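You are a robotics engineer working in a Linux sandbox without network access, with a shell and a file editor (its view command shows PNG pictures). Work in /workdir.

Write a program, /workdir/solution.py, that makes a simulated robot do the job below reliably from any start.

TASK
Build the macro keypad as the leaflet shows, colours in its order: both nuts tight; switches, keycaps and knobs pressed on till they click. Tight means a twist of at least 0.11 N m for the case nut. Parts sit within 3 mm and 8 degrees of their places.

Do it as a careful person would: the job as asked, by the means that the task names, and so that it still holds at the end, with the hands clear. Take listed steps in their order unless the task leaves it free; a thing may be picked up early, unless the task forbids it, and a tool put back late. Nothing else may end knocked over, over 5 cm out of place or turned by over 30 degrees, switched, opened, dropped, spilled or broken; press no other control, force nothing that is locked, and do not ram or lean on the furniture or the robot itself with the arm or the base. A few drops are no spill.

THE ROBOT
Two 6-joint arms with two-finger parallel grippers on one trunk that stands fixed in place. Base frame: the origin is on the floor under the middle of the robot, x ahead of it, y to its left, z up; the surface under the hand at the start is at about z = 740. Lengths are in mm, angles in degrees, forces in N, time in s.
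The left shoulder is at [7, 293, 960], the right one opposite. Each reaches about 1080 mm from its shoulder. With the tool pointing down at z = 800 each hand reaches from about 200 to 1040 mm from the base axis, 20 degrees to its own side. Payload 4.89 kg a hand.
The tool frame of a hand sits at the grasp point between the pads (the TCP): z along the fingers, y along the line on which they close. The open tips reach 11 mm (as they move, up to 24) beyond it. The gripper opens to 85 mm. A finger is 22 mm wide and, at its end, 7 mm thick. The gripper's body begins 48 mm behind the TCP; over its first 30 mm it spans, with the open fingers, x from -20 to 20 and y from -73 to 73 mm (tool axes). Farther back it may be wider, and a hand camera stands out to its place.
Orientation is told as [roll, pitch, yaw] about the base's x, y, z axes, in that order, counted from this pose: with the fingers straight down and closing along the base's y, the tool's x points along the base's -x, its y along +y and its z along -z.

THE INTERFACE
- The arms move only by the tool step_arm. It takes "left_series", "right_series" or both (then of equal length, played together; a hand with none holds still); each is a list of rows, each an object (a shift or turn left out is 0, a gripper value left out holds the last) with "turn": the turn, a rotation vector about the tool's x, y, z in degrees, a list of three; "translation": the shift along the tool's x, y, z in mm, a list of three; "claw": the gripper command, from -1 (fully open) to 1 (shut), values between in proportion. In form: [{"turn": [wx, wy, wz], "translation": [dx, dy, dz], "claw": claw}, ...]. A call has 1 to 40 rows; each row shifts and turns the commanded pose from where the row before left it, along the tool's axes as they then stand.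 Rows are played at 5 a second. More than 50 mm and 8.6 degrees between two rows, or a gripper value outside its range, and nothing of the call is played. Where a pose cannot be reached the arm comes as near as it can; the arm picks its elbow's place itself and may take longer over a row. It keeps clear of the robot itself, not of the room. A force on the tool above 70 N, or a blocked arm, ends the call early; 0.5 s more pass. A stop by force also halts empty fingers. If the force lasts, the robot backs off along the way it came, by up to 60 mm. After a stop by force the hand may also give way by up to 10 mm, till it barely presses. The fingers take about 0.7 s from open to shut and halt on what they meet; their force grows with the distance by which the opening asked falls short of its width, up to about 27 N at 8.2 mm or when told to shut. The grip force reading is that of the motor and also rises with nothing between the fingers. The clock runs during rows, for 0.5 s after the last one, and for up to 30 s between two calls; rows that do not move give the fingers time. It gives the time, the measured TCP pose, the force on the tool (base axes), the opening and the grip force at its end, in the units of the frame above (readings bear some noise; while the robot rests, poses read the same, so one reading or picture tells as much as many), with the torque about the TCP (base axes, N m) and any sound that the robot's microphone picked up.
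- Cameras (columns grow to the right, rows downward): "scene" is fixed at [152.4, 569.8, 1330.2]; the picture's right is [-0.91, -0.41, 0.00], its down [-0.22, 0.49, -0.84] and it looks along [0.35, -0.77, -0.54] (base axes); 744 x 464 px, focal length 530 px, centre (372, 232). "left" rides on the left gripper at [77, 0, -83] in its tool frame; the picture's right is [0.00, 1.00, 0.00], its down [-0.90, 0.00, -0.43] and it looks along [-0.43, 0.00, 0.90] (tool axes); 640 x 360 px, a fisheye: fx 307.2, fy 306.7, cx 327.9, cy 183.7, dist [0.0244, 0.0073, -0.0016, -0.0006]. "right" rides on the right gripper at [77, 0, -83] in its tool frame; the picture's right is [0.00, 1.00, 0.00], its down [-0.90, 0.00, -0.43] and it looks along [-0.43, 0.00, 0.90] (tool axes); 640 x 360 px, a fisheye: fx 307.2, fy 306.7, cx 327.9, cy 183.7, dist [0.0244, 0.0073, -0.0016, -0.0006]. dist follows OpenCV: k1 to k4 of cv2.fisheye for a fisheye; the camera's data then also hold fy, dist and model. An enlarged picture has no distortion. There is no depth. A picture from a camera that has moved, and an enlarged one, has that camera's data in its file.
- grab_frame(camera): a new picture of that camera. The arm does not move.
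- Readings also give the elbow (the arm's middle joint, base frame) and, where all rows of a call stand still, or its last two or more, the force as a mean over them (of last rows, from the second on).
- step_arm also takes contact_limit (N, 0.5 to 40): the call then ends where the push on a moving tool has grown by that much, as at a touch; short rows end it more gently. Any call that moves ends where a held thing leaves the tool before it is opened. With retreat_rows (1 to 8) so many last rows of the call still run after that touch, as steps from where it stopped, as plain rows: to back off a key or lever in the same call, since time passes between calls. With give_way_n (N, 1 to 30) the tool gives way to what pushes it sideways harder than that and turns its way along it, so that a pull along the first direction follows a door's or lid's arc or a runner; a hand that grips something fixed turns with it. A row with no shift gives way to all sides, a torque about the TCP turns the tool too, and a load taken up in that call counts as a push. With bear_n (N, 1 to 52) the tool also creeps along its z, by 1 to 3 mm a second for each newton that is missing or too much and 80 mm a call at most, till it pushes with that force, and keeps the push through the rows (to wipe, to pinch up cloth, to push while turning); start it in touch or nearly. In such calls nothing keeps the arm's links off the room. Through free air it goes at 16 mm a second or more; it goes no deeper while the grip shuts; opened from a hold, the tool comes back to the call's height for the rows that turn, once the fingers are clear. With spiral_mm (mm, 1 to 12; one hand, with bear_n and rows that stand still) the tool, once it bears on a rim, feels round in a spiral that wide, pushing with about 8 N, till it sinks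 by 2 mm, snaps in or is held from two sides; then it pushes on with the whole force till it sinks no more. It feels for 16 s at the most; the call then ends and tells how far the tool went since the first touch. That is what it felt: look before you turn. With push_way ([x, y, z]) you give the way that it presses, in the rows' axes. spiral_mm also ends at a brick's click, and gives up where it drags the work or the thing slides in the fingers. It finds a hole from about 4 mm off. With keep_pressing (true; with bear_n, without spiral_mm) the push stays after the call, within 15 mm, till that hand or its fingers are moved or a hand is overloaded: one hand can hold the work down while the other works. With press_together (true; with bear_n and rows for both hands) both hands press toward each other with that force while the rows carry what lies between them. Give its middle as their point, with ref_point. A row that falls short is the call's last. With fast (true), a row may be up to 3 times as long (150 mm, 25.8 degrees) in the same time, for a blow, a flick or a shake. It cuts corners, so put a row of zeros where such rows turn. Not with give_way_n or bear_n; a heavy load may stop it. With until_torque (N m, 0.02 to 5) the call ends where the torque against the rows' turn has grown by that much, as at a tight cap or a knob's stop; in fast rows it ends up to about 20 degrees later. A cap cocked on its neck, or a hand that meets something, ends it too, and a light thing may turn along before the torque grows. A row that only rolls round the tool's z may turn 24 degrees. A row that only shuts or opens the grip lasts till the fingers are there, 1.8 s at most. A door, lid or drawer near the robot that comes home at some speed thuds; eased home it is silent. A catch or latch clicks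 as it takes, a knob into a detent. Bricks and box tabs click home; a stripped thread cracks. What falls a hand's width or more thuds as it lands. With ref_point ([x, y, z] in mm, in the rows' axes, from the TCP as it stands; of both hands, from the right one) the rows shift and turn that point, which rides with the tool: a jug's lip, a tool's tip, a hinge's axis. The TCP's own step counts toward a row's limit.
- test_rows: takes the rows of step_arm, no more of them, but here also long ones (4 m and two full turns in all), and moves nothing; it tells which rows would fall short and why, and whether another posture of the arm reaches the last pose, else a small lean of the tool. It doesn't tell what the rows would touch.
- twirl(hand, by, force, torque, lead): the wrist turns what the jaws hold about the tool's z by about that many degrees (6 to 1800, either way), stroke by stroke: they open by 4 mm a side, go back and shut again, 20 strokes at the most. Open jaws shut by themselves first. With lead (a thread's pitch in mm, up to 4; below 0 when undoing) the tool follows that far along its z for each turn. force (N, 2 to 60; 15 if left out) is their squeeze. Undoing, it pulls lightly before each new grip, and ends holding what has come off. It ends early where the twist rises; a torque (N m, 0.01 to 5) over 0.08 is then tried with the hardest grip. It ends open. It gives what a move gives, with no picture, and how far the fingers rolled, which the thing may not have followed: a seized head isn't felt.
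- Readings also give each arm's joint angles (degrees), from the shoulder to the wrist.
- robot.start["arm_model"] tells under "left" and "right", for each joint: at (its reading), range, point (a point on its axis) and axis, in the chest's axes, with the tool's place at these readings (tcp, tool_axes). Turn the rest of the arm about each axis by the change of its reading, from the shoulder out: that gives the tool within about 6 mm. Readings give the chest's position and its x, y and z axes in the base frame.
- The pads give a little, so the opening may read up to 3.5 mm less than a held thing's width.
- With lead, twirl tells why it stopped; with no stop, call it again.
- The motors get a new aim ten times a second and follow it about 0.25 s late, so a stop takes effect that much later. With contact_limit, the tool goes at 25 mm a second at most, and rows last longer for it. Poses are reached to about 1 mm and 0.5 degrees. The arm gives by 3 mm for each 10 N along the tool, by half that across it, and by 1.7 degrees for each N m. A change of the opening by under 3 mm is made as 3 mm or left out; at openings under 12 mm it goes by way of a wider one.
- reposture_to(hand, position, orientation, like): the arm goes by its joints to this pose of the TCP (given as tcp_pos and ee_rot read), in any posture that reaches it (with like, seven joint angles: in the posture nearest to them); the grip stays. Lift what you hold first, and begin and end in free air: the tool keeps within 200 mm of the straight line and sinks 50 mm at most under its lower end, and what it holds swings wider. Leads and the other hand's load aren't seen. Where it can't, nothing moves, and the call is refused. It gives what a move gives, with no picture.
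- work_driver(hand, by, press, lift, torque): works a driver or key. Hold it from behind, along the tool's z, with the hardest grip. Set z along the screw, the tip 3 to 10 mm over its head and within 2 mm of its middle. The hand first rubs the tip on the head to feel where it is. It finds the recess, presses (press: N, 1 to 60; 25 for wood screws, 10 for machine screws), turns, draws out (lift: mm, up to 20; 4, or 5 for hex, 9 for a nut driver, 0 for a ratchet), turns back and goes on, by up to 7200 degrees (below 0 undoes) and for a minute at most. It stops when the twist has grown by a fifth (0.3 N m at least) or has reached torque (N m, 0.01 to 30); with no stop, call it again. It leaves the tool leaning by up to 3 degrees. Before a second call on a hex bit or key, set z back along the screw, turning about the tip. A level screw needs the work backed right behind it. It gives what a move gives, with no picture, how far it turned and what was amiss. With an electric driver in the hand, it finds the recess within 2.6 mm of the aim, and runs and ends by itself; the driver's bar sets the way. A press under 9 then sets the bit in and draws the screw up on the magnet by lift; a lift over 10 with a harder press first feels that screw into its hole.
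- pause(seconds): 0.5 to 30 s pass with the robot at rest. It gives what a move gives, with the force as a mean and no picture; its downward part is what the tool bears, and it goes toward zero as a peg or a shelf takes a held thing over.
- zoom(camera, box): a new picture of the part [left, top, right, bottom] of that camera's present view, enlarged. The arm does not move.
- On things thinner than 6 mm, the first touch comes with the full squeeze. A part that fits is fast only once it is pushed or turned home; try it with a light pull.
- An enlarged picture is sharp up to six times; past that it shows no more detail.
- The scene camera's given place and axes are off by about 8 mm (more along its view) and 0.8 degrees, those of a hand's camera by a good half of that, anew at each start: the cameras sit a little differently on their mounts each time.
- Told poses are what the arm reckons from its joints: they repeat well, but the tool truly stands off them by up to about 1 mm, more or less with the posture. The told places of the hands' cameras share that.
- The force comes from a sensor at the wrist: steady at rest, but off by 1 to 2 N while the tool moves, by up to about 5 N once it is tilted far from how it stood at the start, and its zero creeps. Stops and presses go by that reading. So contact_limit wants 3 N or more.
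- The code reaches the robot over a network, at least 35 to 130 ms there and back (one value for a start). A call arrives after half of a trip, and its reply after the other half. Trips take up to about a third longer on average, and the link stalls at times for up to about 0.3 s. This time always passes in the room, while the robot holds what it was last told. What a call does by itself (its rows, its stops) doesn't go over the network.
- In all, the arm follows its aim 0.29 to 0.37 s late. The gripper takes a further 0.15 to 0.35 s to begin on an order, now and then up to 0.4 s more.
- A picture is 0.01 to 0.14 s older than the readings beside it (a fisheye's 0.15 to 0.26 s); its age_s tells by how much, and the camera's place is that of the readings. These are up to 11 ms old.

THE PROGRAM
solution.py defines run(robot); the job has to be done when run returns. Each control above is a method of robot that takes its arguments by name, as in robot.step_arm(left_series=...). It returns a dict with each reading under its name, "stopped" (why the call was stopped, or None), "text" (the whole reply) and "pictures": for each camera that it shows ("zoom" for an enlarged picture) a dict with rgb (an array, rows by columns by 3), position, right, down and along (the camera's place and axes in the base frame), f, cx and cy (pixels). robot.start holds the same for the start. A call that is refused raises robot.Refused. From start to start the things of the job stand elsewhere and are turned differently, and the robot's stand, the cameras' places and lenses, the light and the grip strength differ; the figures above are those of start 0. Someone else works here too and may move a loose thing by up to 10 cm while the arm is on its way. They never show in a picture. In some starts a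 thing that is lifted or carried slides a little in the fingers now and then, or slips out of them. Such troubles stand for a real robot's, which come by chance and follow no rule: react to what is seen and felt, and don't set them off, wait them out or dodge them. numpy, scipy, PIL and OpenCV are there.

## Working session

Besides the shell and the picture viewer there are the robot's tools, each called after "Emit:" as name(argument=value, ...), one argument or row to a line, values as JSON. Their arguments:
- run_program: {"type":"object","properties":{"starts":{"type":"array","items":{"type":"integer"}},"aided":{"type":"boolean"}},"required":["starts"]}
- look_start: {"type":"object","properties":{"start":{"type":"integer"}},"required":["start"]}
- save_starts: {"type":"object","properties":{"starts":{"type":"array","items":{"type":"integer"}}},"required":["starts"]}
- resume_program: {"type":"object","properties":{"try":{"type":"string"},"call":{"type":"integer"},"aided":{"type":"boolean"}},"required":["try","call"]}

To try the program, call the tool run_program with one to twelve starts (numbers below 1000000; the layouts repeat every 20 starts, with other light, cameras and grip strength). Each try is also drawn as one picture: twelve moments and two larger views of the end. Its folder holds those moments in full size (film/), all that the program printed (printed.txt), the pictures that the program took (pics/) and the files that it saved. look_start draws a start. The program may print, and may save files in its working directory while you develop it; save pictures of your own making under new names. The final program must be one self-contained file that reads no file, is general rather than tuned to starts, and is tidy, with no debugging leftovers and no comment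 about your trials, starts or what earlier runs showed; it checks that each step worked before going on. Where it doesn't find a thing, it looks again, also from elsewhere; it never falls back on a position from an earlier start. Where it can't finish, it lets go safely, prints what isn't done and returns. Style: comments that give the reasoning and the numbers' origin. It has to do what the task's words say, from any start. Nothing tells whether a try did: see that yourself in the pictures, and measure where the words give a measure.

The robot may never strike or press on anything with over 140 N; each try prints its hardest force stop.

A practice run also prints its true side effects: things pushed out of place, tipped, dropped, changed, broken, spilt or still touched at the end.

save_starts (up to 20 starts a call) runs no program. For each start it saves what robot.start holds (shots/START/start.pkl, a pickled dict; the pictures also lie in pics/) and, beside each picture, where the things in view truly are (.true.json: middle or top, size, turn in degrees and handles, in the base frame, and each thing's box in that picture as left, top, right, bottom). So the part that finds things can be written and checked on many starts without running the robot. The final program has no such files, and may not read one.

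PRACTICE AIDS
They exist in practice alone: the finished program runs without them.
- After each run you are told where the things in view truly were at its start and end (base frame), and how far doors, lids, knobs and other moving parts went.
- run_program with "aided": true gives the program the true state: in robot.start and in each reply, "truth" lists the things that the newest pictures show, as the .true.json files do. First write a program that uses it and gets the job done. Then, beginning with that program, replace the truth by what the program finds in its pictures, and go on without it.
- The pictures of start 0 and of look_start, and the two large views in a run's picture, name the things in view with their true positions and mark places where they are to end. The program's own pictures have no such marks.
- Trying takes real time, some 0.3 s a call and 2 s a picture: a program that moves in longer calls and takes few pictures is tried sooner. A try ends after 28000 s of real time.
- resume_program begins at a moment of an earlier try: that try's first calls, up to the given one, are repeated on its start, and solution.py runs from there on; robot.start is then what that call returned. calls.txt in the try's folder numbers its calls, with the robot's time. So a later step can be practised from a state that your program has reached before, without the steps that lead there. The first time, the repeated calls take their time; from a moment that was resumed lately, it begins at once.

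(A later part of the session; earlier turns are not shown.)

```bash
cd /workdir; cat src/70_job.py; cat dev/hook.py dev/build.py dev/ev.py dev/sub.py dev/head.py
```

```text
# ---------------------------------------------------------------------------------------------
# The job.
# ---------------------------------------------------------------------------------------------

ATTEMPTS = 10  # for each part
NUT_TORQUE = 0.16  # N m: half as much again as the 0.11 asked for, for the sensor's error
CLICK_FORCES = (22, 33, 40)  # N: push fits take 6 to 30
# A part that sticks on its rim is tried again at these shifts, about as large as its play.
SEARCH = [(0, 0)] + [turn(Z * way)[:2, 0] * r for r in (0.9, 1.8) for way in range(0, 360, 60)]


def steps(colours):
    """The leaflet's steps: each part's name, and its seat in the case's frame."""
    return ([(name, (*at, POCKET_Z)) for name, at in POCKETS.items()]
            + [("board", (0, 0, BOARD_Z)), ("plate", (0, 0, PLATE_Z))]
            + [("nut", (*at, PLATE_TOP)) for at in STUDS]
            + [("switch", (*at, PLATE_Z)) for at in KEYS]
            + [(f"{colour} cap", (*at, PLATE_Z + 14.5)) for colour, at in zip(colours, KEYS)]
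            + [("knob", (*at, PLATE_Z + 9.3)) for at in SHAFTS])


class Builder(Handler):
    def __init__(self, robot):
        super().__init__(robot)
        self.steps = steps(CAP_HUES)  # until the leaflet is read
        self.last_picture = None  # a hand, and its picture of the keypad as it stands

    def build(self):
        self.get_ready()
        self.survey()
        self.steps = steps(self.read_leaflet())
        for name, place in self.steps[len(self.bench.built):]:
            for attempt in range(1, ATTEMPTS + 1):
                try:
                    if attempt > 1:
                        self.empty_hands()
                        self.survey(attempt - 1)
                        self.look_for_stray(name)
                    self.build_in(name, Pose(place))
                    break
                except Trouble as trouble:
                    print(f"{name}, attempt {attempt}: {trouble}")
                    if attempt == ATTEMPTS:
                        raise

    def look_for_stray(self, name):
        """A small part that fell onto the keypad is hard to tell from those in it, but for the change."""
        missing = self.bench.missing
        if missing and self.last_picture:
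            hand, before = self.last_picture
            self.bench.add_stray(name if name in missing else missing[0], before, self.picture_keypad(hand))

    def build_in(self, name, seat):
        """Brings a part to its seat; first uncovers it or sets it right if need be."""
        bench = self.bench
        for _ in range(7):
            thing, grasp = self.choose(name, seat)
            grasp = grasp or self.plan_relay(thing) or self.plan_look(thing)
            self.approach(thing, grasp)
            if str(thing) == name and self.has_gone_in(thing, seat):
                return self.finish_off(thing, grasp.hand, seat)
            grasp = self.plan_direct(thing, seat)[0] if str(thing) == name else None
            if grasp:
                self.pick(thing, grasp)
                return self.put_in(grasp, seat)
            if not bench.lying_on(thing):
                self.relay(thing)
        raise Trouble(f"the {name} couldn't be brought into a good hold")

    def choose(self, name, seat):
        """The thing to take next, which may be one that is in the way, and a direct grasp if it has one."""
        bench = self.bench
        if bench.uncovered:
            self.survey()
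        found = ([thing for thing in bench.things if bench.over_keypad(thing.middle)]
                 or [thing for thing in bench.things if str(thing) == name]
                 or [thing for thing in bench.things if thing.kind is BOARD and thing.pose.p[2] > MAT_Z + 4])
        if not found:  # nor does the board lie on something that may be this part
            raise Trouble(f"no {name} is to be seen")
        plans = [(self.plan_direct(thing, seat) if str(thing) == name else (None, np.inf), thing) for thing in found]
        (grasp, _), thing = min(plans, key=lambda plan: plan[0][1])
        return next(((other, None) for other in bench.lying_on(thing)), (thing, grasp))

    def has_gone_in(self, thing, seat):
        """Whether a part that was let go or lost already sits in its seat, if not yet home."""
        place = (self.bench.keypad.pose * seat).inverse() * thing.pose
        slack = FITTINGS[thing.kind].stop if thing.kind in SMALL else 0
        return np.hypot(*place.p[:2]) < 3 and place.p[2] < slack + 2.5 and place.tilt < 8

    def finish_off(self, thing, hand, seat):
        """Tightens or presses home a part that was found in its seat."""
        seat = min((seat * like for like in likenesses(thing.kind)),
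                   key=lambda place: abs(wrap((self.bench.keypad.pose * place).yaw - thing.pose.yaw)))
        if thing.kind is NUT:
            grasp = self.plan_direct(thing, seat)[0]
            if grasp is None:
                raise Trouble("there is no room to turn the nut")
            hand = grasp.hand
            self.reach_for(thing, grasp)
            self.tighten(hand)
            hand.move(hand.aim.back(HOVER), step=20)
        self.bench.things.remove(thing)
        self.make_fast(hand, thing, seat, hand.clicks)

    def find_keypad(self, views, seat):
        """Case and mat are loose, so the keypad is measured anew around each seat."""
        keypad = self.bench.keypad
        pose, quality = fit_keypad(self.bench.face, keypad.pose, views, keypad.pose(seat.p))
        if quality < 0.4:
            raise Trouble("the keypad isn't where it was")
        keypad.pose = pose

    def check_hold(self, hand):
        """Measures how the part sits in the fingers now."""
        kind, expected = hand.thing.kind, hand.pose * hand.hold
        views = self.views_of(hand, kind, expected)
        for view in views:
            view.blockers.pop()  # the part itself
        # The fingers fix the part along y. A small part's tilt is only good to 2 degrees in one view.
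        small = kind in SMALL
        firm, slid = (refine(kind, expected, views, (3, 0.5, z, 1, 3, 1) if small else (3, 1, z, 3, 5, 3),
                             (4, 3, 2, 1.2, 0.7, 0.5), hand.pose.R) for z in (0, 3))
        pose, quality = slid if slid[1] > firm[1] + 0.04 else firm  # one view tells little of depth
        shift = pose(kind.middle) - expected(kind.middle)
        tilt = angle(pose.R[:, 2], expected.R[:, 2])
        hand.hold = hand.pose.inverse() * (expected.shifted(shift) if small and tilt < 4 else pose)
        if quality < 0.4 or np.linalg.norm(shift) > (4.5 if small else 8) or tilt > (5 if small else 8):
            raise Trouble(f"the {hand.thing} has slid in the fingers")

    def find_shaft(self, views, seat):
        """A knob's seat: the board has play, so a shaft stands up to 0.8 mm off its hole in the plate."""
        keypad = self.bench.keypad.pose
        starts = [keypad * Pose([*(seat.p[:2] + shift), 0]) for shift in SEARCH[:7]]
        pose, quality = max((refine(SHAFT, start, views, (1, 1, 0, 0, 0, 0), (1, 0.7, 0.5)) for start in starts),
                            key=lambda fit: fit[1])
        return Pose([*keypad.inverse()(pose.p)[:2], seat.p[2]], seat.R) if quality > 0.5 else seat

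    def lower_into(self, hand, seat):
        """Lowers what is held onto a seat, and feels around it till the part goes in."""
        kind, fitting = hand.thing.kind, FITTINGS[hand.thing.kind]

        def tool(height, shift):
            return self.bench.keypad.pose * seat.shifted([*shift, height]) * hand.hold.inverse()

        lowest = fitting.stop - 1.5 * (kind in SMALL)
        inside = fitting.stop + min(2.4, (fitting.rim - fitting.stop) / 2)
        for shift in SEARCH:
            hand.feel_to(tool(fitting.rim + 4, shift), 5)
            goal = tool(lowest, shift)
            if lowest + hand.feel_to(goal, 2) > fitting.rim + 4:
                raise Trouble(f"something lies on the seat of the {hand.thing}")
            if kind in SMALL and lowest + hand.way_to(goal) > inside:
                hand.press(9)  # enough for a chamfer to draw the arm aside; at 12 N a knob slides in the fingers
            if lowest + hand.way_to(goal) < inside:
                return
            hand.move(hand.aim.back(fitting.rim + 4 - lowest - hand.way_to(goal)))
        raise Trouble(f"the {hand.thing} doesn't go in")

    def put_in(self, grasp, seat):
        bench, hand, thing = self.bench, grasp.hand, grasp.hand.thing
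        kind, fitting = thing.kind, FITTINGS[thing.kind]
        seat = self.plan_seat(kind, grasp, seat)[0]
        if seat is None:
            raise Trouble(f"there is no room to bring the {thing} to its seat")

        def tool(aside, height):
            return bench.keypad.pose * seat.shifted([aside, 0, height]) * hand.hold.inverse()

        # A large part would hide the case, so it waits on the side away from the camera.
        aside = 0 if kind in SMALL else 60 if tool(0, 0).R[0, 0] < 0.5 else -60
        self.travel(hand, tool(aside, max(fitting.rim, SHAFT_TOP - seat.p[2]) + 30 + 5 * (kind in SMALL)))
        views = self.views_of(hand, kind, bench.keypad.pose * seat, 150)
        self.find_keypad(views, seat)
        self.check_hold(hand)
        if aside:  # it crosses the rim just above the pins, so that it would not fall far
            low = SHAFT_TOP + 7 - seat.p[2]
            hand.follow(hand.way(hand.aim, tool(aside, low)) + hand.way(tool(aside, low), tool(0, low), 30))
        clicks = hand.clicks
        self.lower_into(hand, self.find_shaft(views, seat) if kind is KNOB else seat)
        if kind is NUT:
            self.tighten(hand)
        else:
            if kind in (SWITCH, CAP) and hand.clicks == clicks:  # a knob would slide in the fingers first
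                hand.press(CLICK_FORCES[0])
            hand.let_go(3.5)
        hand.move(hand.aim.back(HOVER), step=20)
        self.make_fast(hand, thing, seat, clicks)

    def make_fast(self, hand, thing, seat, clicks):
        """Presses on a part that was let go unless it has clicked, and checks that it is home."""
        if thing.kind in (SWITCH, CAP, KNOB) and hand.clicks == clicks:
            self.check_seated(hand, thing, seat, FITTINGS[thing.kind].stop + 2)
            if not self.press_home(hand, thing.kind, seat):
                print(f"No click was heard from the {thing}.")
        self.check_seated(hand, thing, seat, 2.2)
        self.bench.add_built(thing, seat)
        self.last_picture = None
        if seat.p[2] >= PLATE_Z:
            self.last_picture = hand, self.picture_keypad(hand)

    def press_home(self, hand, kind, seat):
        """Presses on a part's top with the shut fingers; tells whether it clicked."""
        top = seat.p + Z * (kind.points[:, 2].max() + tip_depth(0))
        # Closed along the row of keys, the fingertips are narrower than the key pitch.
        tools = [self.bench.keypad.pose * Pose(top, turn(Z * yaw) @ DOWN) for yaw in (0, 180)]
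        tool = cheapest([(0, tool) for tool in tools], lambda tool: self.risk(hand, tool, 0))[0]
        if tool is None:
            raise Trouble(f"there is no room to press on the {kind.name}")
        clicks = hand.clicks
        self.travel(hand, tool.back(HOVER), 0)
        hand.move(tool.back(10), step=20)
        hand.feel_to(tool.back(-1), 2)
        for force in CLICK_FORCES:
            if hand.clicks == clicks:
                hand.press(force)
        hand.move(tool.back(HOVER - 15), step=20)
        hand.set_width(40)
        return hand.clicks > clicks

    def tighten(self, hand):
        """Screws the nut down its stud, 6 turns of 1 mm, till the twist has risen as asked."""
        hand.thing = None
        for _ in range(5):  # a call lasts a minute at most, which is about two and a half turns
            hand.read(hand.call("twirl", hand=hand.side, by=1800, force=15, torque=NUT_TORQUE, lead=1))
            hand.aim = hand.pose
            if "rose" in hand.stopped:
                return
        raise Trouble("the nut doesn't get tight")

    def seat_error(self, hand, kind, seat):
        """Looks at a seat: how far from it the part lies (infinite if it isn't seen there)."""
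        keypad = self.bench.keypad
        views = self.views_of(hand, kind, keypad.pose * seat, 110 if kind.radius < 100 else None)
        if kind.radius < 100:
            self.find_keypad([view.behind(kind, keypad.pose * seat) for view in views], seat)
        expected = keypad.pose * seat
        pose, quality = refine(kind, expected, [view.behind(keypad.kind, keypad.pose) for view in views],
                               (0.5, 0.5, 3, 2, 2, 2), (3, 2, 1.2, 0.7, 0.5))
        there = quality > 0.35 and (kind in SMALL or looks_right(kind, pose, views))
        return np.linalg.norm(pose(kind.middle) - expected(kind.middle)) if there else np.inf

    def check_seated(self, hand, thing, seat, tolerance):
        """Looks at the part that was let go, in doubt also from straight above."""
        if self.seat_error(hand, thing.kind, seat) > tolerance:
            self.travel(hand, self.raised(hand, hand.aim * Pose((-55, 0, -15)), TRAVEL_Z))
            if self.seat_error(hand, thing.kind, seat) > tolerance + 0.8:
                raise Trouble(f"the {thing} isn't home")

    def empty_hands(self):
        """Backs out of any touch, and sets down what is held."""
        for hand in self.hands:
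            if hand.aim.p[2] < TRAVEL_Z - 20:
                hand.move(hand.aim.back(25), step=15)
            if hand.thing:
                grasp = Grasp(hand, hand.hold.inverse(), hand.width)
                self.set_down(hand, self.plan_setting_down(hand.thing, grasp, hand.pose.p))

    def withdraw(self):
        """Ends with the hands empty and clear, as far as they can be moved."""
        for step in [self.empty_hands] + [functools.partial(self.park, hand) for hand in self.hands]:
            try:
                step()
            except Trouble as trouble:
                print(trouble)


def run(robot):
    builder = Builder(robot)
    try:
        builder.build()
    except Trouble as trouble:
        left = [name for name, _ in builder.steps[len(builder.bench.built):]]
        print(f"Stopped because {trouble}. Not built in: {', '.join(left)}.")
    builder.withdraw()


# ======== development hook (not part of the final program) ========
import pickle, time, traceback
np.set_printoptions(suppress=True,precision=2,linewidth=200)
Pose.__repr__=lambda s:f'{s.p.round(1)} y{s.yaw:.1f} t{s.tilt:.1f}'
EV=[]; NOW=[0.,0]; LOGF=open('log.txt','w'); NV=[0]
def say(*a): print(f'{NOW[0]:6.0f} c{NOW[1]}',*a,file=LOGF,flush=True)
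class Spy:
    def __init__(s,r): s.r=r; s.start=r.start; s.Refused=r.Refused; s.prev=None
    def __getattr__(s,n):
        def f(**k):
            o=getattr(s.r,n)(**k); NOW[0]=o.get('time_s',NOW[0]); NOW[1]+=1; s.last=o
            if n=='zoom' and s.prev=='step_arm' and 32<NOW[1]<200 and SETTLE:
                pp=s.r.pause(seconds=0.6); o2=s.r.zoom(**k); NOW[1]+=2
                a,b=(x['pictures']['zoom']['rgb'].mean(2)[100:400,170:470].astype(np.float32) for x in (o,o2))
                say('   settle',np.round(cv2.phaseCorrelate(cv2.GaussianBlur(a,(0,0),1.5),cv2.GaussianBlur(b,(0,0),1.5),cv2.createHanningWindow((300,300),cv2.CV_32F))[0],1),np.array(pp[k['camera']+'_tcp_pos'])-s.moved[k['camera']+'_tcp_pos'],round(o['pictures']['zoom']['f'])); o=o2
            s.prev=n
            if n=='step_arm': s.moved=o
            snd=[l for l in o['text'].split('\n') if 'heard' in l]
            if snd or (o['stopped'] and 'contact_limit' not in k) or n=='twirl': say('   !',n,o['stopped'],*snd,o.get('fingers rolled',''))
            return o
        return f
def wrap_(cls,name,after=None,before=None):
    f=getattr(cls,name)
    def g(s,*a,**k):
        b=before(s,*a,**k) if before else None
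        r=f(s,*a,**k)
        if after: after(s,r,b,*a,**k)
        return r
    setattr(cls,name,g)
def _z(s,v,b,*a):
    v.id=NOW[1]; v.meta=dict(id=NOW[1],f=v.f,centre=v.centre,camera=(v.camera.p,v.camera.R),side=s.side,width=s.width,tool=(s.pose.p,s.pose.R),hand=s)
wrap_(Hand,'zoom',_z)
def pk(p): return (p.p,p.R)
def tk(t): return (t.kind.name,t.colour,pk(t.pose))
def vk(v):
    m=dict(v.meta); m['white']=m.pop('hand').white; m['blockers']=[(getattr(s,'name','fingers'),pk(p)) for s,p in v.blockers]; return m
B_=[None]
def event(tag,views,**k):
    b=B_[0].bench
    EV.append(dict(tag=tag,views=[vk(v) for v in views],built=[tk(t) for t in b.built],things=[tk(t) for t in b.things],keypad=pk(b.keypad.pose),mat=b.mat and pk(b.mat),leaflet=b.leaflet and pk(b.leaflet),**k))
    pickle.dump(EV,open('events.pkl','wb'))
_refine=refine; _fs=fit_small; _fl=fit_large
def refine(shape,pose,views,freedom=FLAT,reaches=(2,1.2,.7,.5),axes=np.eye(3)):
    import sys; who=sys._getframe(1).f_code.co_name
    if who=='<genexpr>': who=sys._getframe(2).f_code.co_name
    r=_refine(shape,pose,views,freedom,reaches,axes)
    if who in('check_hold','seat_error','final_check'):
        d=r[0](shape.middle)-pose(shape.middle)
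        say('  ',who,shape.name,f'q{r[1]:.2f}','d',d@axes,'rot',turn_vector(r[0].R@pose.R.T)@axes,*([r[0]] if who=='find_keypad' else []))
        event(who,views,kind=shape.name,start=pk(pose),result=pk(r[0]),quality=r[1],freedom=freedom,reaches=reaches,axes=axes)
    return r
def fit_small(kind,views,spot,floors,closely=False):
    t=time.time(); r=_fs(kind,views,spot,floors,closely)
    if closely:
        say('   fit',kind.name,r[0],f's{r[1]:.2f}','d',r[0](kind.middle)-spot,f'{time.time()-t:.1f}s'); event('fit_small',views,kind=kind.name,spot=spot,floors=floors,result=pk(r[0]),quality=r[1])
    return r
def fit_large(kind,pose,views,floors):
    r=_fl(kind,pose,views,floors); say('   fit',kind.name,r[0],f'q{r[1]:.2f}','d',r[0].p-pose.p); event('fit_large',views,kind=kind.name,start=pk(pose),floors=floors,result=pk(r[0]),quality=r[1]); return r
_fk=fit_keypad
def fit_keypad(shape,pose,views,near):
    r=_fk(shape,pose,views,near); loc=pose.inverse()(near)
    say('   keypad',f'q{r[1]:.2f}','d',(r[0](loc)-near)[:2],r[0]); event('find_keypad',views,kind='face',start=pk(pose),near=near,result=pk(r[0]),quality=r[1]); return r
def _rb(s,views,middle): event('survey',views,middle=middle)
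def _ra(s,r,b,views,middle):
    import collections
    say('survey',s.keypad.pose,dict(collections.Counter(str(t).split()[0][:3] for t in s.things)))
    im=(255*np.clip(s.map.rgb/255.,0,1)**.8).astype(np.uint8); im[np.abs(s.clutter)<1.1]=(255,0,255)
    for t in s.things+[s.keypad,Thing(MAT,s.mat),Thing(LEAFLET,s.leaflet)]:
        for u in s.map.project(t.kind.edges(t.pose,s.map)[0]): cv2.circle(im,tuple(np.round(np.clip(u,-9999,9999)).astype(int)),0,(0,255,255),-1)
        if t.kind in SMALL: cv2.putText(im,f'{str(t)[:3]}{t.pose.tilt:.0f}',tuple(int(a) for a in s.map.project(t.middle)+[12,0]),0,.5,(255,255,0))
    cv2.imwrite(f'map{NOW[1]:04d}.jpg',im[:,:,::-1])
wrap_(Bench,'read',_ra,_rb)
wrap_(Mover,'read_leaflet',lambda s,r,b:say('leaflet',r))
wrap_(Hand,'calibrate',lambda s,r,b:say('calibrate',s.side,round(r,2),(MOUNT.inverse()*s.mount).p,s.white))
wrap_(Hand,'feel_to',lambda s,r,b,goal,step:say('   feel left',round(r,1),'F',s.force,'off',s.pose.inverse()(goal.p)[:2],'stop' if s.stopped else '',*(['at',(B_[0].bench.keypad.pose.inverse()*s.pose*s.hold).p,s.side[0],round((s.pose*Pose(R=DOWN)).yaw)] if s.thing else [])))
wrap_(Hand,'press',lambda s,r,b,f:say('   press',f,'sank',round(b-s.pose.p[2],1),'F',s.force),lambda s,f:s.pose.p[2])
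wrap_(Handler,'pick',lambda s,r,b,t,g:say('   picked w',g.hand.width),lambda s,t,g:say('  pick',t,g.hand.side,t.pose*g.tool*Pose(R=DOWN),'w',round(g.width,1),'gap',g.gap,'risk',round(s.risk(g.hand,t.pose*g.tool,g.width+2*g.gap),1)))
wrap_(Handler,'set_down',None,lambda s,h,t:say('  set down',h.thing,t*h.hold,'tool',t*Pose(R=DOWN)))
def _state(s):
    b=s.bench
    return dict(built=[tk(t) for t in b.built],keypad=pk(b.keypad.pose),hands=[(pk(h.mount),h.white) for h in s.hands])
wrap_(Builder,'finish_off',None,lambda s,t,h,seat:say('FINISH OFF',t))
wrap_(Builder,'build_in',None,lambda s,n,seat:(say('TAKE',n),pickle.dump(_state(s),open(f'state{NOW[1]:04d}.pkl','wb'))))
_ti=Trouble.__init__
def _t(s,*a): say('TROUBLE',*a); _ti(s,*a)
Trouble.__init__=_t
_bi=Builder.__init__
def _b(s,r): _bi(s,r); B_[0]=s
Builder.__init__=_b
def _as(s,r,b,name,before,after):
    ch=cv2.GaussianBlur(np.minimum(np.linalg.norm(after-before,axis=2),3),(0,0),5)
    say('   stray',name,s.missing,round(float(ch.max()),2),KEYPAD_FIELD[np.unravel_index(ch.argmax(),ch.shape)],len(s.things)-b)
    cv2.imwrite(f'diff{NOW[1]:04d}.png',np.clip(np.vstack([before**2,after**2,np.dstack([ch*80]*3)]),0,255)[:,:,::-1].astype(np.uint8))
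wrap_(Bench,'add_stray',_as,lambda s,*a:len(s.things))
DROPS={}
STOP=None; PER=1; DROPPED=[]
RNG=[None]
def _drop(s,r,b,hand):
    th=hand.thing; k=th.kind; key=k.name
    if not DROPS.get(key) or DROPPED.count(len(s.bench.built))>=PER: return
    DROPPED.append(len(s.bench.built))
    if RNG[0] is None: RNG[0]=np.random.default_rng(int(abs(s.robot.start['right_tcp_pos'][0]*1000+hand.white[0]*1e6)))
    g=RNG[0]; DROPS[key]-=1; kp=s.bench.keypad.pose; cur=kp.inverse()*hand.aim*hand.hold
    if k in SMALL: p=cur.p+[g.normal(0,4),g.normal(0,8),-g.uniform(8,26)]; yaw=g.normal(0,8)
    else:
        high=g.random()<.35
        p=np.r_[g.uniform(-45,45),cur.p[1]+(g.uniform(-40,40) if high else 0),cur.p[2] if high else SHAFT_TOP+7]; yaw=g.normal(0,15)*high
    hand.move(kp*Pose(p,turn(Z*yaw)@cur.R)*hand.hold.inverse()); say('DROP',th,p,round(yaw))
    hand.thing=None; hand.set_width(min(85,hand.width+10)); raise Trouble('test drop')
wrap_(Builder,'check_hold',_drop)
_steps=steps
def steps(c): return _steps(c)[:STOP]
wrap_(Builder,'find_shaft',lambda s,r,b,v,seat:say('   shaft',(r.p-seat.p)[:2]))
SETTLE=False
RESUME=None
if RESUME:
    import base64; ST=pickle.loads(base64.b64decode(RESUME[1])); NOW[1]=RESUME[0]
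    KINDS={k.name:k for k in (WEIGHT,BATTERY,BOARD,PLATE)+SMALL}
    def _gr(s):
        for h,(m,w) in zip(s.hands,ST['hands']): h.mount,h.white=Pose(*m),np.array(w)
        s.bench.keypad.pose=Pose(*ST['keypad'])
        for n,c,p in ST['built']: s.bench.add_built(Thing(KINDS[n],None,c),Pose(*p))
    Builder.get_ready=_gr
_run=run
def run(robot):
    t=time.time(); robot.start.setdefault('chest position',[0,0,960])
    try: _run(Spy(robot))
    except Exception: say(traceback.format_exc()); print('CRASH',traceback.format_exc()[-200:])
    finally: say('END built',len(B_[0].bench.built),'real',round(time.time()-t)); print('built',len(B_[0].bench.built),'sim',NOW[0])
"""build.py [final | resume RUN CALL]"""
import glob,sys,pickle,base64,os
os.chdir('/workdir')
s=(open('dev/doc.py').read() if os.path.exists('dev/doc.py') else '')+open('dev/head.py').read()+'\n\n'+'\n\n\n'.join(open(f).read().strip() for f in sorted(glob.glob('src/[1-9]*.py')))+'\n'
if sys.argv[1:2]==['exp']: s+=open(sys.argv[2]).read()
elif sys.argv[1:2]!=['final']:
    h=open('dev/hook.py').read()
    if sys.argv[1:2]==['resume']:
        c=int(sys.argv[3]); st=pickle.load(open(f'runs/{sys.argv[2]}/state{c:04d}.pkl','rb'))
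        def pl(x): return x.tolist() if hasattr(x,'tolist') else {k:pl(v) for k,v in x.items()} if isinstance(x,dict) else [pl(v) for v in x] if isinstance(x,(list,tuple)) else x
        h=h.replace('RESUME=None',f'RESUME=({c},{base64.b64encode(pickle.dumps(pl(st)))!r})')
    s+=h+os.environ.get('X','')+'\n'
open('solution.py','w').write(s); compile(s,'solution.py','exec'); print(len(s.split('\n')),'lines')
exec(open('/workdir/dev/lib.py').read())
KINDS={k.name:k for k in (WEIGHT,BATTERY,BOARD,PLATE,CASE,LEAFLET)+SMALL}
def events(run): 
    E=pickle.load(open(f'runs/{run}/events.pkl','rb'))
    for e in E: e['run']=run
    return E
def thing(t): return Thing(KINDS[t[0]],Pose(*t[2]),t[1])
def bench(e):
    B=Bench(); B.keypad.pose=Pose(*e['keypad']); B.built=[thing(t) for t in e['built']]; B.things=[thing(t) for t in e['things']]
    bb,B.built=B.built,[]
    if bb: B.built=bb[:-1]; B.add_built(bb[-1],bb[-1].pose)
    if e['mat']: B.mat=Pose(*e['mat']); B.leaflet=Pose(*e['leaflet'])
    return B
@functools.lru_cache(None)
def picmap(run):
    ids=[int(l.split()[0]) for l in open(f'runs/{run}/calls.txt') if l.split()[-1]=='zoom']
    fs=sorted(glob.glob(f'runs/{run}/pics/*_zoom.png'),key=lambda f:int(f.split('/')[-1].split('_')[0]))
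    return dict(zip(ids[::-1],fs[::-1]))
def views(e,B=None):
    V=[]
    for m in e['views']:
        rgb=cv2.imread(picmap(e['run'])[m['id']])[:,:,::-1]
        bl=[(fingers(round(m['width'])) if n=='fingers' else KINDS.get(n) or (B or bench(e)).keypad.kind,Pose(*p)) for n,p in m['blockers']]
        v=View(np.float32(rgb/m['white']),m['f'],m['centre'],Pose(*m['camera']),bl); v.tool=Pose(*m['tool']); V.append(v)
    return V
def shape_of(e): return KINDS.get(e['kind']) or bench(e).face
def overlay(v,sh,pose,size=400,text='',start=None):
    im=u8(v.rgb,.7); k=size/640; im=cv2.resize(im,(size,size),interpolation=cv2.INTER_AREA)
    for p,col in ((start,(255,0,255)),(pose,(0,255,255))):
        if p is None: continue
        P=sh.edges(p,v)[0]
        for u in (v.project(P[v.shows(P)])+.5)*k-.5: cv2.circle(im,tuple(np.round(u).astype(int)),0,col,-1)
    return label(im,text)
def show(E,size=400,cols=4,start=False):
    T=[]
    for e in E:
        for v in views(e): T.append(overlay(v,shape_of(e),Pose(*e['result']),size,f"{e['run'][4:]} c{e['views'][0]['id']} {e['tag']} {e['quality']:.2f}",Pose(*e['start']) if start and 'start' in e else None))
    grid(T,cols)
if __name__=='__main__' and sys.argv[0].endswith('ev.py'):
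    E=[]
    for a in sys.argv[2:]:
        run,ids=a.split(':'); run=run.replace('_','_start') if 'start' not in run else run; lo=[list(map(int,x.split('-'))) for x in ids.split(',')]
        E+=[e for e in events(run) if 'result' in e and any(r[0]<=e['views'][-1]['id']<=r[-1] for r in lo)]
    sz=int(sys.argv[1]); show(E,sz,max(1,1600//sz))
def sub(p,a,b):
    p='/workdir/src/'+[f for f in __import__('os').listdir('/workdir/src') if f.startswith(p)][0] if p[0].isdigit() else p
    s=open(p).read(); assert s.count(a)==1,(p,a,s.count(a)); open(p,'w').write(s.replace(a,b))
def between(p,a,b,new):
    p='/workdir/src/'+[f for f in __import__('os').listdir('/workdir/src') if f.startswith(p)][0] if p[0].isdigit() else p
    s=open(p).read(); assert s.count(a)==1,(p,a,s.count(a)); i=s.index(a); j=s.index(b,i+1) if b else len(s); open(p,'w').write(s[:i]+new+s[j:])
import copy
import functools
import itertools
from typing import NamedTuple

import cv2
import numpy as np
from scipy.optimize import least_squares, linear_sum_assignment
from scipy.spatial import ConvexHull
from scipy.spatial.transform import Rotation
```

```bash
cd /workdir; ls runs | tail -12; for s in 34 35 37 39 43 51; do echo "== $s"; grep -E "TROUBLE|DROP|FINISH|stray|END" runs/031_start$s/log.txt | grep -v "test drop" | cut -c1-130; done
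```

```text
030_start24
030_start26
030_start28
030_start29
030_start30
030_start31
031_start34
031_start35
031_start37
031_start39
031_start43
031_start51
== 34
    83 c46 TROUBLE the fingers closed to 0 mm at the weight
   158 c83 DROP weight [34.   45.68 65.74] 19
   283 c149 DROP battery [-37.36 -45.81  43.4 ] 0
   392 c207 DROP board [29.16 -0.21 43.4 ] 0
   622 c329 DROP nut [ 10.4  104.14  50.77] 10
   684 c356    stray switch ['switch'] 2.89 [42. 70. 33.] 1
   883 c381 TROUBLE the switch isn't where it was
   940 c406    stray switch ['switch'] 1.1 [10. 82. 33.] 1
   949 c410 TROUBLE the switch isn't where it was
  1104 c471 DROP nut [   5.64 -118.4    54.37] -11
  1160 c497    stray yellow cap ['yellow cap'] 2.97 [42. 70. 33.] 1
  1167 c501 TROUBLE the yellow cap isn't where it was
  1228 c527    stray switch ['switch'] 2.93 [   3. -138.   33.] 1
  1237 c531 TROUBLE the switch isn't where it was
  1302 c556    stray switch ['switch'] 2.96 [42. 71. 33.] 1
  1358 c578 TROUBLE the nut left the fingers
  1455 c624 TROUBLE the nut left the fingers
  1509 c650    stray yellow cap ['yellow cap'] 2.94 [42. 71. 33.] 1
  1826 c708 DROP switch [ 5.2  83.01 56.53] 4
  1882 c734    stray switch ['switch'] 2.67 [ 5. 82. 33.] 1
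  1961 c754 TROUBLE the fingers closed to 0 mm at the switch
  2069 c810 DROP switch [ 1.33 49.26 60.07] 1
  2126 c837    stray switch ['switch'] 2.18 [ 1. 51. 33.] 1
  2193 c854 TROUBLE there is no room to take the switch
  2318 c908 DROP switch [-0.45 39.48 55.9 ] -10
  2379 c935    stray switch ['switch', 'switch'] 2.31 [ 0. 42. 33.] 1
  2474 c979 DROP switch [-3.71 26.7  61.38] 9
  2536 c1006    stray switch ['switch', 'switch'] 2.5 [ 0. 24. 33.] 1
  2545 c1010 TROUBLE there is no room to take the switch
  2620 c1035    stray switch ['switch'] 2.47 [-1. 24. 33.] 1
  2629 c1039 TROUBLE there is no room to take the switch
  2711 c1065    stray switch ['switch', 'yellow cap'] 2.48 [-1. 24. 33.] 1
  2720 c1069 TROUBLE there is no room to take the switch
  2792 c1094    stray switch ['switch', 'switch'] 2.49 [ 0. 24. 33.] 1
  2801 c1098 TROUBLE there is no room to take the switch
  2882 c1124    stray switch ['switch', 'switch'] 2.48 [-1. 24. 33.] 1
  2892 c1128 TROUBLE there is no room to take the switch
  2967 c1153    stray switch ['switch'] 2.57 [ 0. 24. 33.] 1
  2976 c1157 TROUBLE there is no room to take the switch
  3057 c1183    stray switch ['switch', 'yellow cap'] 2.46 [-1. 24. 33.] 1
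  3067 c1187 TROUBLE there is no room to take the switch
  3142 c1212    stray switch ['switch'] 2.47 [ 0. 24. 33.] 1
  3151 c1216 TROUBLE there is no room to take the switch
  3231 c1242    stray switch ['switch', 'switch'] 2.47 [-1. 24. 33.] 1
  3241 c1246 TROUBLE there is no room to take the switch
  3267 c1248 END built 9 real 5178
== 35
   175 c89 DROP weight [-31.34  44.68  43.4 ] 0
   282 c145 DROP battery [  6.42 -61.36  65.32] -12
   415 c215 DROP board [-19.75 -15.02  65.52] -30
   613 c322 DROP nut [ 8.63 90.89 53.33] 12
   872 c378 DROP nut [   3.81 -113.21   58.86] 12
  1162 c445 TROUBLE the switch left the fingers
  1234 c480 DROP switch [ 0.84 83.51 61.22] 3
  1324 c511 TROUBLE the fingers closed to 4 mm at the switch
  1383 c538    stray switch ['switch'] 2.36 [-1. 76. 33.] 1
  1450 c561 TROUBLE the switch left the fingers
  1556 c616 DROP switch [-0.18 55.46 63.32] -11
  1617 c643    stray switch ['switch'] 2.43 [ 0. 59. 33.] 1
  1720 c687 DROP switch [ 3.65 43.65 60.03] -3
  1871 c756 DROP switch [ 5.7  21.11 58.05] 8
  2056 c839 TROUBLE the fingers touched something on their way to the switch
  2162 c894 DROP red cap [ 1.07 89.65 52.14] -4
  2344 c976 DROP orange cap [-3.61 64.71 61.63] 1
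  2414 c1007 TROUBLE the fingers touched something on their way to the orange cap
  2473 c1034    stray orange cap ['orange cap'] 1.38 [42. 41. 33.] 1
  2477 c1038 TROUBLE the orange cap isn't where it was
  2551 c1068 TROUBLE the fingers touched something on their way to the orange cap
  2624 c1099 TROUBLE the fingers touched something on their way to the orange cap
  2694 c1130 TROUBLE the fingers touched something on their way to the orange cap
  2752 c1157    stray orange cap ['orange cap'] 1.71 [42. 40. 33.] 1
  2756 c1161 TROUBLE the orange cap isn't where it was
  2826 c1191 TROUBLE the fingers touched something on their way to the orange cap
  2887 c1218    stray orange cap ['orange cap'] 1.2 [42. 41. 33.] 0
  2887 c1218 TROUBLE no orange cap is to be seen
  2956 c1247 TROUBLE the fingers touched something on their way to the orange cap
  2963 c1250 END built 13 real 4685
== 37
   172 c89 DROP weight [38.4  45.62 43.4 ] 0
   242 c127 TROUBLE the weight left the fingers
   298 c155 TROUBLE there is no room to take the weight
   366 c182 TROUBLE there is no room to take the weight
   432 c209 TROUBLE there is no room to take the weight
   500 c236 TROUBLE there is no room to take the weight
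   566 c263 TROUBLE there is no room to take the weight
   633 c290 TROUBLE there is no room to take the weight
   703 c317 TROUBLE there is no room to take the weight
   771 c344 TROUBLE there is no room to take the weight
   789 c346 END built 0 real 2296
== 39
   172 c89 DROP weight [44.61 45.7  43.4 ] 0
   275 c145 DROP battery [-29.38 -44.88  43.4 ] 0
   375 c203 DROP board [37.   -0.14 43.4 ] 0
   597 c324 DROP nut [ 3.33 96.76 47.25] 1
   895 c394 DROP nut [   8.51 -111.07   48.4 ] -3
   952 c423 TROUBLE the nut isn't where it was
  1246 c492 DROP switch [-5.9  90.54 62.04] 1
  1306 c519    stray switch ['switch'] 2.73 [  9. 140.  33.] 1
  1332 c534 TROUBLE something lies on the seat of the switch
  1401 c565    stray switch ['switch'] 2.59 [  9. 140.  33.] 1
  1425 c580 TROUBLE something lies on the seat of the switch
  1500 c612    stray switch ['switch'] 2.63 [  9. 140.  33.] 1
  1524 c627 TROUBLE something lies on the seat of the switch
  1594 c658    stray switch ['switch'] 2.65 [  9. 140.  33.] 1
  1618 c673 TROUBLE something lies on the seat of the switch
  1691 c705    stray switch ['switch'] 2.63 [  9. 140.  33.] 1
  1715 c720 TROUBLE something lies on the seat of the switch
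  1784 c751    stray switch ['switch'] 2.64 [-7. 87. 33.] 1
  1885 c795 DROP switch [-2.55 63.26 57.77] -3
  2033 c864 DROP switch [-5.04 53.88 48.21] 8
  2143 c920 DROP switch [ 4.43 28.7  63.21] -8
  2392 c1041 DROP red cap [-0.42 88.12 57.66] 3
  2589 c1124 DROP orange cap [-2.3  73.73 54.57] -17
  2769 c1208 DROP yellow cap [-0.47 52.49 62.46] 3
  2872 c1263 DROP green cap [-4.14 27.46 53.62] 2
  3075 c1370 DROP knob [  2.69 -46.42  47.94] 9
  3288 c1458 DROP knob [ -0.54 -81.83  55.22] 10
  3384 c1499 TROUBLE the knob isn't where it was
  3462 c1533 TROUBLE the knob left the fingers
  3561 c1585 END built 20 real 5523
== 43
   183 c94 DROP weight [19.17 44.95 43.4 ] 0
   316 c163 DROP battery [ 40.83 -44.66  43.4 ] 0
   428 c221 DROP board [-16.24   0.23  43.4 ] 0
   589 c295 TROUBLE the board left the fingers
   734 c379 DROP nut [ 10.58 105.77  49.63] 3
   790 c405    stray switch ['switch'] 1.31 [42. 80. 33.] 1
   992 c437 DROP nut [  13.21 -112.3    62.98] -17
  1283 c506 DROP switch [-0.08 68.36 49.99] 2
  1339 c532    stray switch ['switch'] 2.38 [ 0. 61. 33.] 1
  1433 c576 DROP switch [-1.61 65.31 56.88] 7
  1489 c602    stray switch ['switch'] 2.87 [-29. 140.  33.] 1
  1494 c606 TROUBLE the switch isn't where it was
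  1637 c673 DROP switch [-6.32 34.9  47.81] -2
  1788 c742 DROP switch [-9.64 12.78 57.97] 0
  1844 c768    stray switch ['switch'] 2.51 [-10.  11.  33.] 1
  1910 c785 TROUBLE the switch isn't where it was
  2096 c880 DROP red cap [-3.16 71.39 56.4 ] 12
  2200 c935 DROP orange cap [-4.81 40.14 57.91] 5
  2339 c1003 DROP yellow cap [-1.7  45.47 51.91] -6
  2506 c1085 DROP green cap [ 0.08 30.12 46.03] 9
  2561 c1112    stray green cap ['green cap'] 2.92 [ 4. 28. 33.] 1
  2774 c1220 DROP knob [ -5.66 -63.25  50.59] 5
  2890 c1282 DROP knob [  2.62 -71.28  59.87] -14
  3080 c1360 END built 20 real 4927
== 51
   179 c90 DROP weight [26.59 45.65 43.4 ] 0
   283 c146 DROP battery [ 29.78 -18.66  66.52] -8
   396 c205 DROP board [16.97 33.46 66.17] -26
   592 c311 DROP nut [  5.17 113.04  57.98] -2
   652 c338    stray red cap ['red cap'] 1.99 [ -1. 140.  33.] 1
   858 c371 DROP nut [   4.38 -114.73   53.35] -12
  1150 c440 DROP switch [-9.7  79.54 61.96] -16
  1302 c508 DROP switch [ 2.3  58.97 54.88] 3
  1449 c577 DROP switch [-0.68 50.63 55.97] -5
  1505 c603    stray switch ['switch'] 2.85 [-1. 21. 33.] 1
  1608 c648 DROP switch [-0.31 14.02 53.65] -5
  1861 c768 DROP red cap [-1.97 85.63 54.39] -15
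  1920 c797 TROUBLE there is no room to take the red cap
  1990 c824 TROUBLE there is no room to take the red cap
  2058 c851 TROUBLE there is no room to take the red cap
  2127 c878 TROUBLE there is no room to take the red cap
  2197 c905 TROUBLE there is no room to take the red cap
  2267 c932 TROUBLE there is no room to take the red cap
  2334 c959 TROUBLE there is no room to take the red cap
  2496 c1027 DROP orange cap [-0.38 58.38 49.04] -4
  2662 c1109 DROP yellow cap [ 1.17 39.88 54.14] -3
  2721 c1137 FINISH OFF yellow cap
  2760 c1159 DROP green cap [ 1.27 23.61 47.25] 5
  2820 c1188 FINISH OFF green cap
  2923 c1248 DROP knob [  3.93 -48.85  58.75] -5
  3039 c1316 DROP knob [  0.64 -81.64  57.82] 13
  3094 c1342    stray knob ['knob'] 2.89 [  1. -90.  33.] 1
  3206 c1381 END built 20 real 5174
```

```bash
cd /workdir; export OMP_NUM_THREADS=1 OPENBLAS_NUM_THREADS=1; for s in 34 43 51; do echo "== $s"; awk '/TAKE battery/{f=1} /TAKE board/{f=0} f' runs/031_start$s/log.txt | grep -E "battery|DROP|TROUBLE" | cut -c1-150; done; ls runs/031_start34 | head -30
```

```text
== 34
   262 c137 TAKE battery
   268 c141    fit battery [775.3 228.3 748.2] y42.5 t0.0 q0.69 d [-0.45 -0.94 -0.  ]
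   268 c141   pick battery left [775.3 228.3 773. ] y42.5 t0.0 w 46 gap 4 risk 3.2
   281 c148    check_hold battery q0.85 d [ 0.31 -0.06 -0.  ] rot [-0.15 -1.11 -0.15]
   281 c148    check_hold battery q0.85 d [ 0.46 -0.08 -0.21] rot [-0.18 -0.95 -0.16]
   283 c149 DROP battery [-37.36 -45.81  43.4 ] 0
   285 c150 TROUBLE test drop
   308 c174    fit battery [ 536.1 -141.5  748.2] y4.0 t0.0 q0.60 d [-0.04 -0.01 -0.  ]
   308 c174 TAKE battery
   342 c178    fit battery [ 535.1 -141.8  748.2] y-175.9 t0.0 q0.72 d [-1.02 -0.28  0.  ]
   342 c178   pick battery right [ 535.1 -141.8  773. ] y4.1 t0.0 w 46 gap 4 risk 3.1
   357 c185    check_hold battery q0.87 d [-0.01 -0.05 -0.  ] rot [ 0.06 -1.02 -0.06]
   357 c185    check_hold battery q0.87 d [ 0.09 -0.05 -0.14] rot [ 0.1  -0.88 -0.04]
   365 c191    seat_error battery q0.80 d [ 0.23  0.2  -0.17] rot [0.13 1.39 0.5 ]
== 43
   290 c149 TAKE battery
   302 c155    fit battery [870.5 227.  748.2] y-21.1 t0.0 q0.55 d [-0.36 -0.53  0.  ]
   302 c155   pick battery left [870.5 227.  773. ] y-21.1 t0.0 w 46 gap 4 risk 3.1
   315 c162    check_hold battery q0.76 d [-0.73  0.3  -0.  ] rot [ 0.13 -2.15  0.3 ]
   315 c162    check_hold battery q0.88 d [ 0.48 -0.11 -1.41] rot [-0.09 -0.82  0.09]
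   316 c163 DROP battery [ 40.83 -44.66  43.4 ] 0
   318 c164 TROUBLE test drop
   341 c188    fit battery [781.  -89.5 748.2] y-177.3 t0.0 q0.46 d [-0.01  0.04  0.  ]
   341 c188 TAKE battery
   375 c192    fit battery [781.5 -89.5 748.2] y-177.4 t0.0 q0.70 d [ 0.54  0.   -0.  ]
   375 c192   pick battery right [781.5 -89.5 773. ] y2.6 t0.0 w 46 gap 4 risk 3.1
   390 c199    check_hold battery q0.85 d [-0.19 -0.06 -0.  ] rot [ 0.12 -0.65 -0.1 ]
   390 c199    check_hold battery q0.85 d [-0.18 -0.06 -0.02] rot [ 0.1  -0.65 -0.11]
   400 c205    seat_error battery q0.84 d [-0.04  0.22  0.23] rot [-0.07  0.55  0.21]
== 51
   256 c132 TAKE battery
   268 c138    fit battery [784.2 320.3 748.2] y-90.3 t0.0 q0.70 d [ 0.28 -0.14 -0.  ]
   268 c138   pick battery left [784.2 320.3 773. ] y-90.3 t0.0 w 46 gap 4 risk 3.5
   281 c145    check_hold battery q0.85 d [-0.41 -0.03 -0.  ] rot [-0.37 -0.94 -0.05]
   281 c145    check_hold battery q0.86 d [-0.25 -0.04 -0.22] rot [-0.41 -0.78 -0.05]
   283 c146 DROP battery [ 29.78 -18.66  66.52] -8
   284 c147 TROUBLE test drop
   306 c170    fit battery [768.5 -14.6 748.2] y-177.4 t0.0 q0.54 d [-0.01 -0.02  0.  ]
   306 c170 TAKE battery
   340 c174    fit battery [769.  -15.4 748.2] y-177.4 t0.0 q0.74 d [ 0.54 -0.82  0.  ]
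   340 c174   pick battery right [769.  -15.4 773. ] y2.6 t0.0 w 46 gap 4 risk 3.1
   355 c181    check_hold battery q0.84 d [-0.34  0.01  0.  ] rot [-0.19 -0.15  0.21]
   355 c181    check_hold battery q0.85 d [-0.53 -0.    0.27] rot [-0.16 -0.42  0.22]
   364 c187    seat_error battery q0.84 d [0.1  0.21 0.21] rot [0.02 0.9  0.01]
calls.txt
diff0356.png
diff0406.png
diff0497.png
diff0527.png
diff0556.png
diff0650.png
diff0734.png
diff0837.png
diff0935.png
diff1006.png
diff1035.png
diff1065.png
diff1094.png
diff1124.png
diff1153.png
diff1183.png
diff1212.png
diff1242.png
events.pkl
film
film.png
log.txt
map0036.jpg
map0071.jpg
map0107.jpg
map0174.jpg
map0232.jpg
map0270.jpg
map0353.jpg
```

View /workdir/runs/031_start34/diff0356.png

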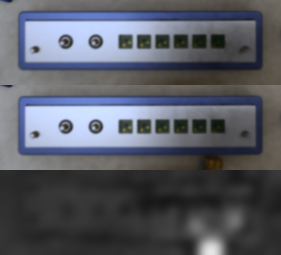

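```bash
cd /workdir; export OMP_NUM_THREADS=1 OPENBLAS_NUM_THREADS=1; python dev/ev.py 400 031_34:141,178,191 031_43:155,192,205 031_51:138,174,187
```

```text
(no output)
```

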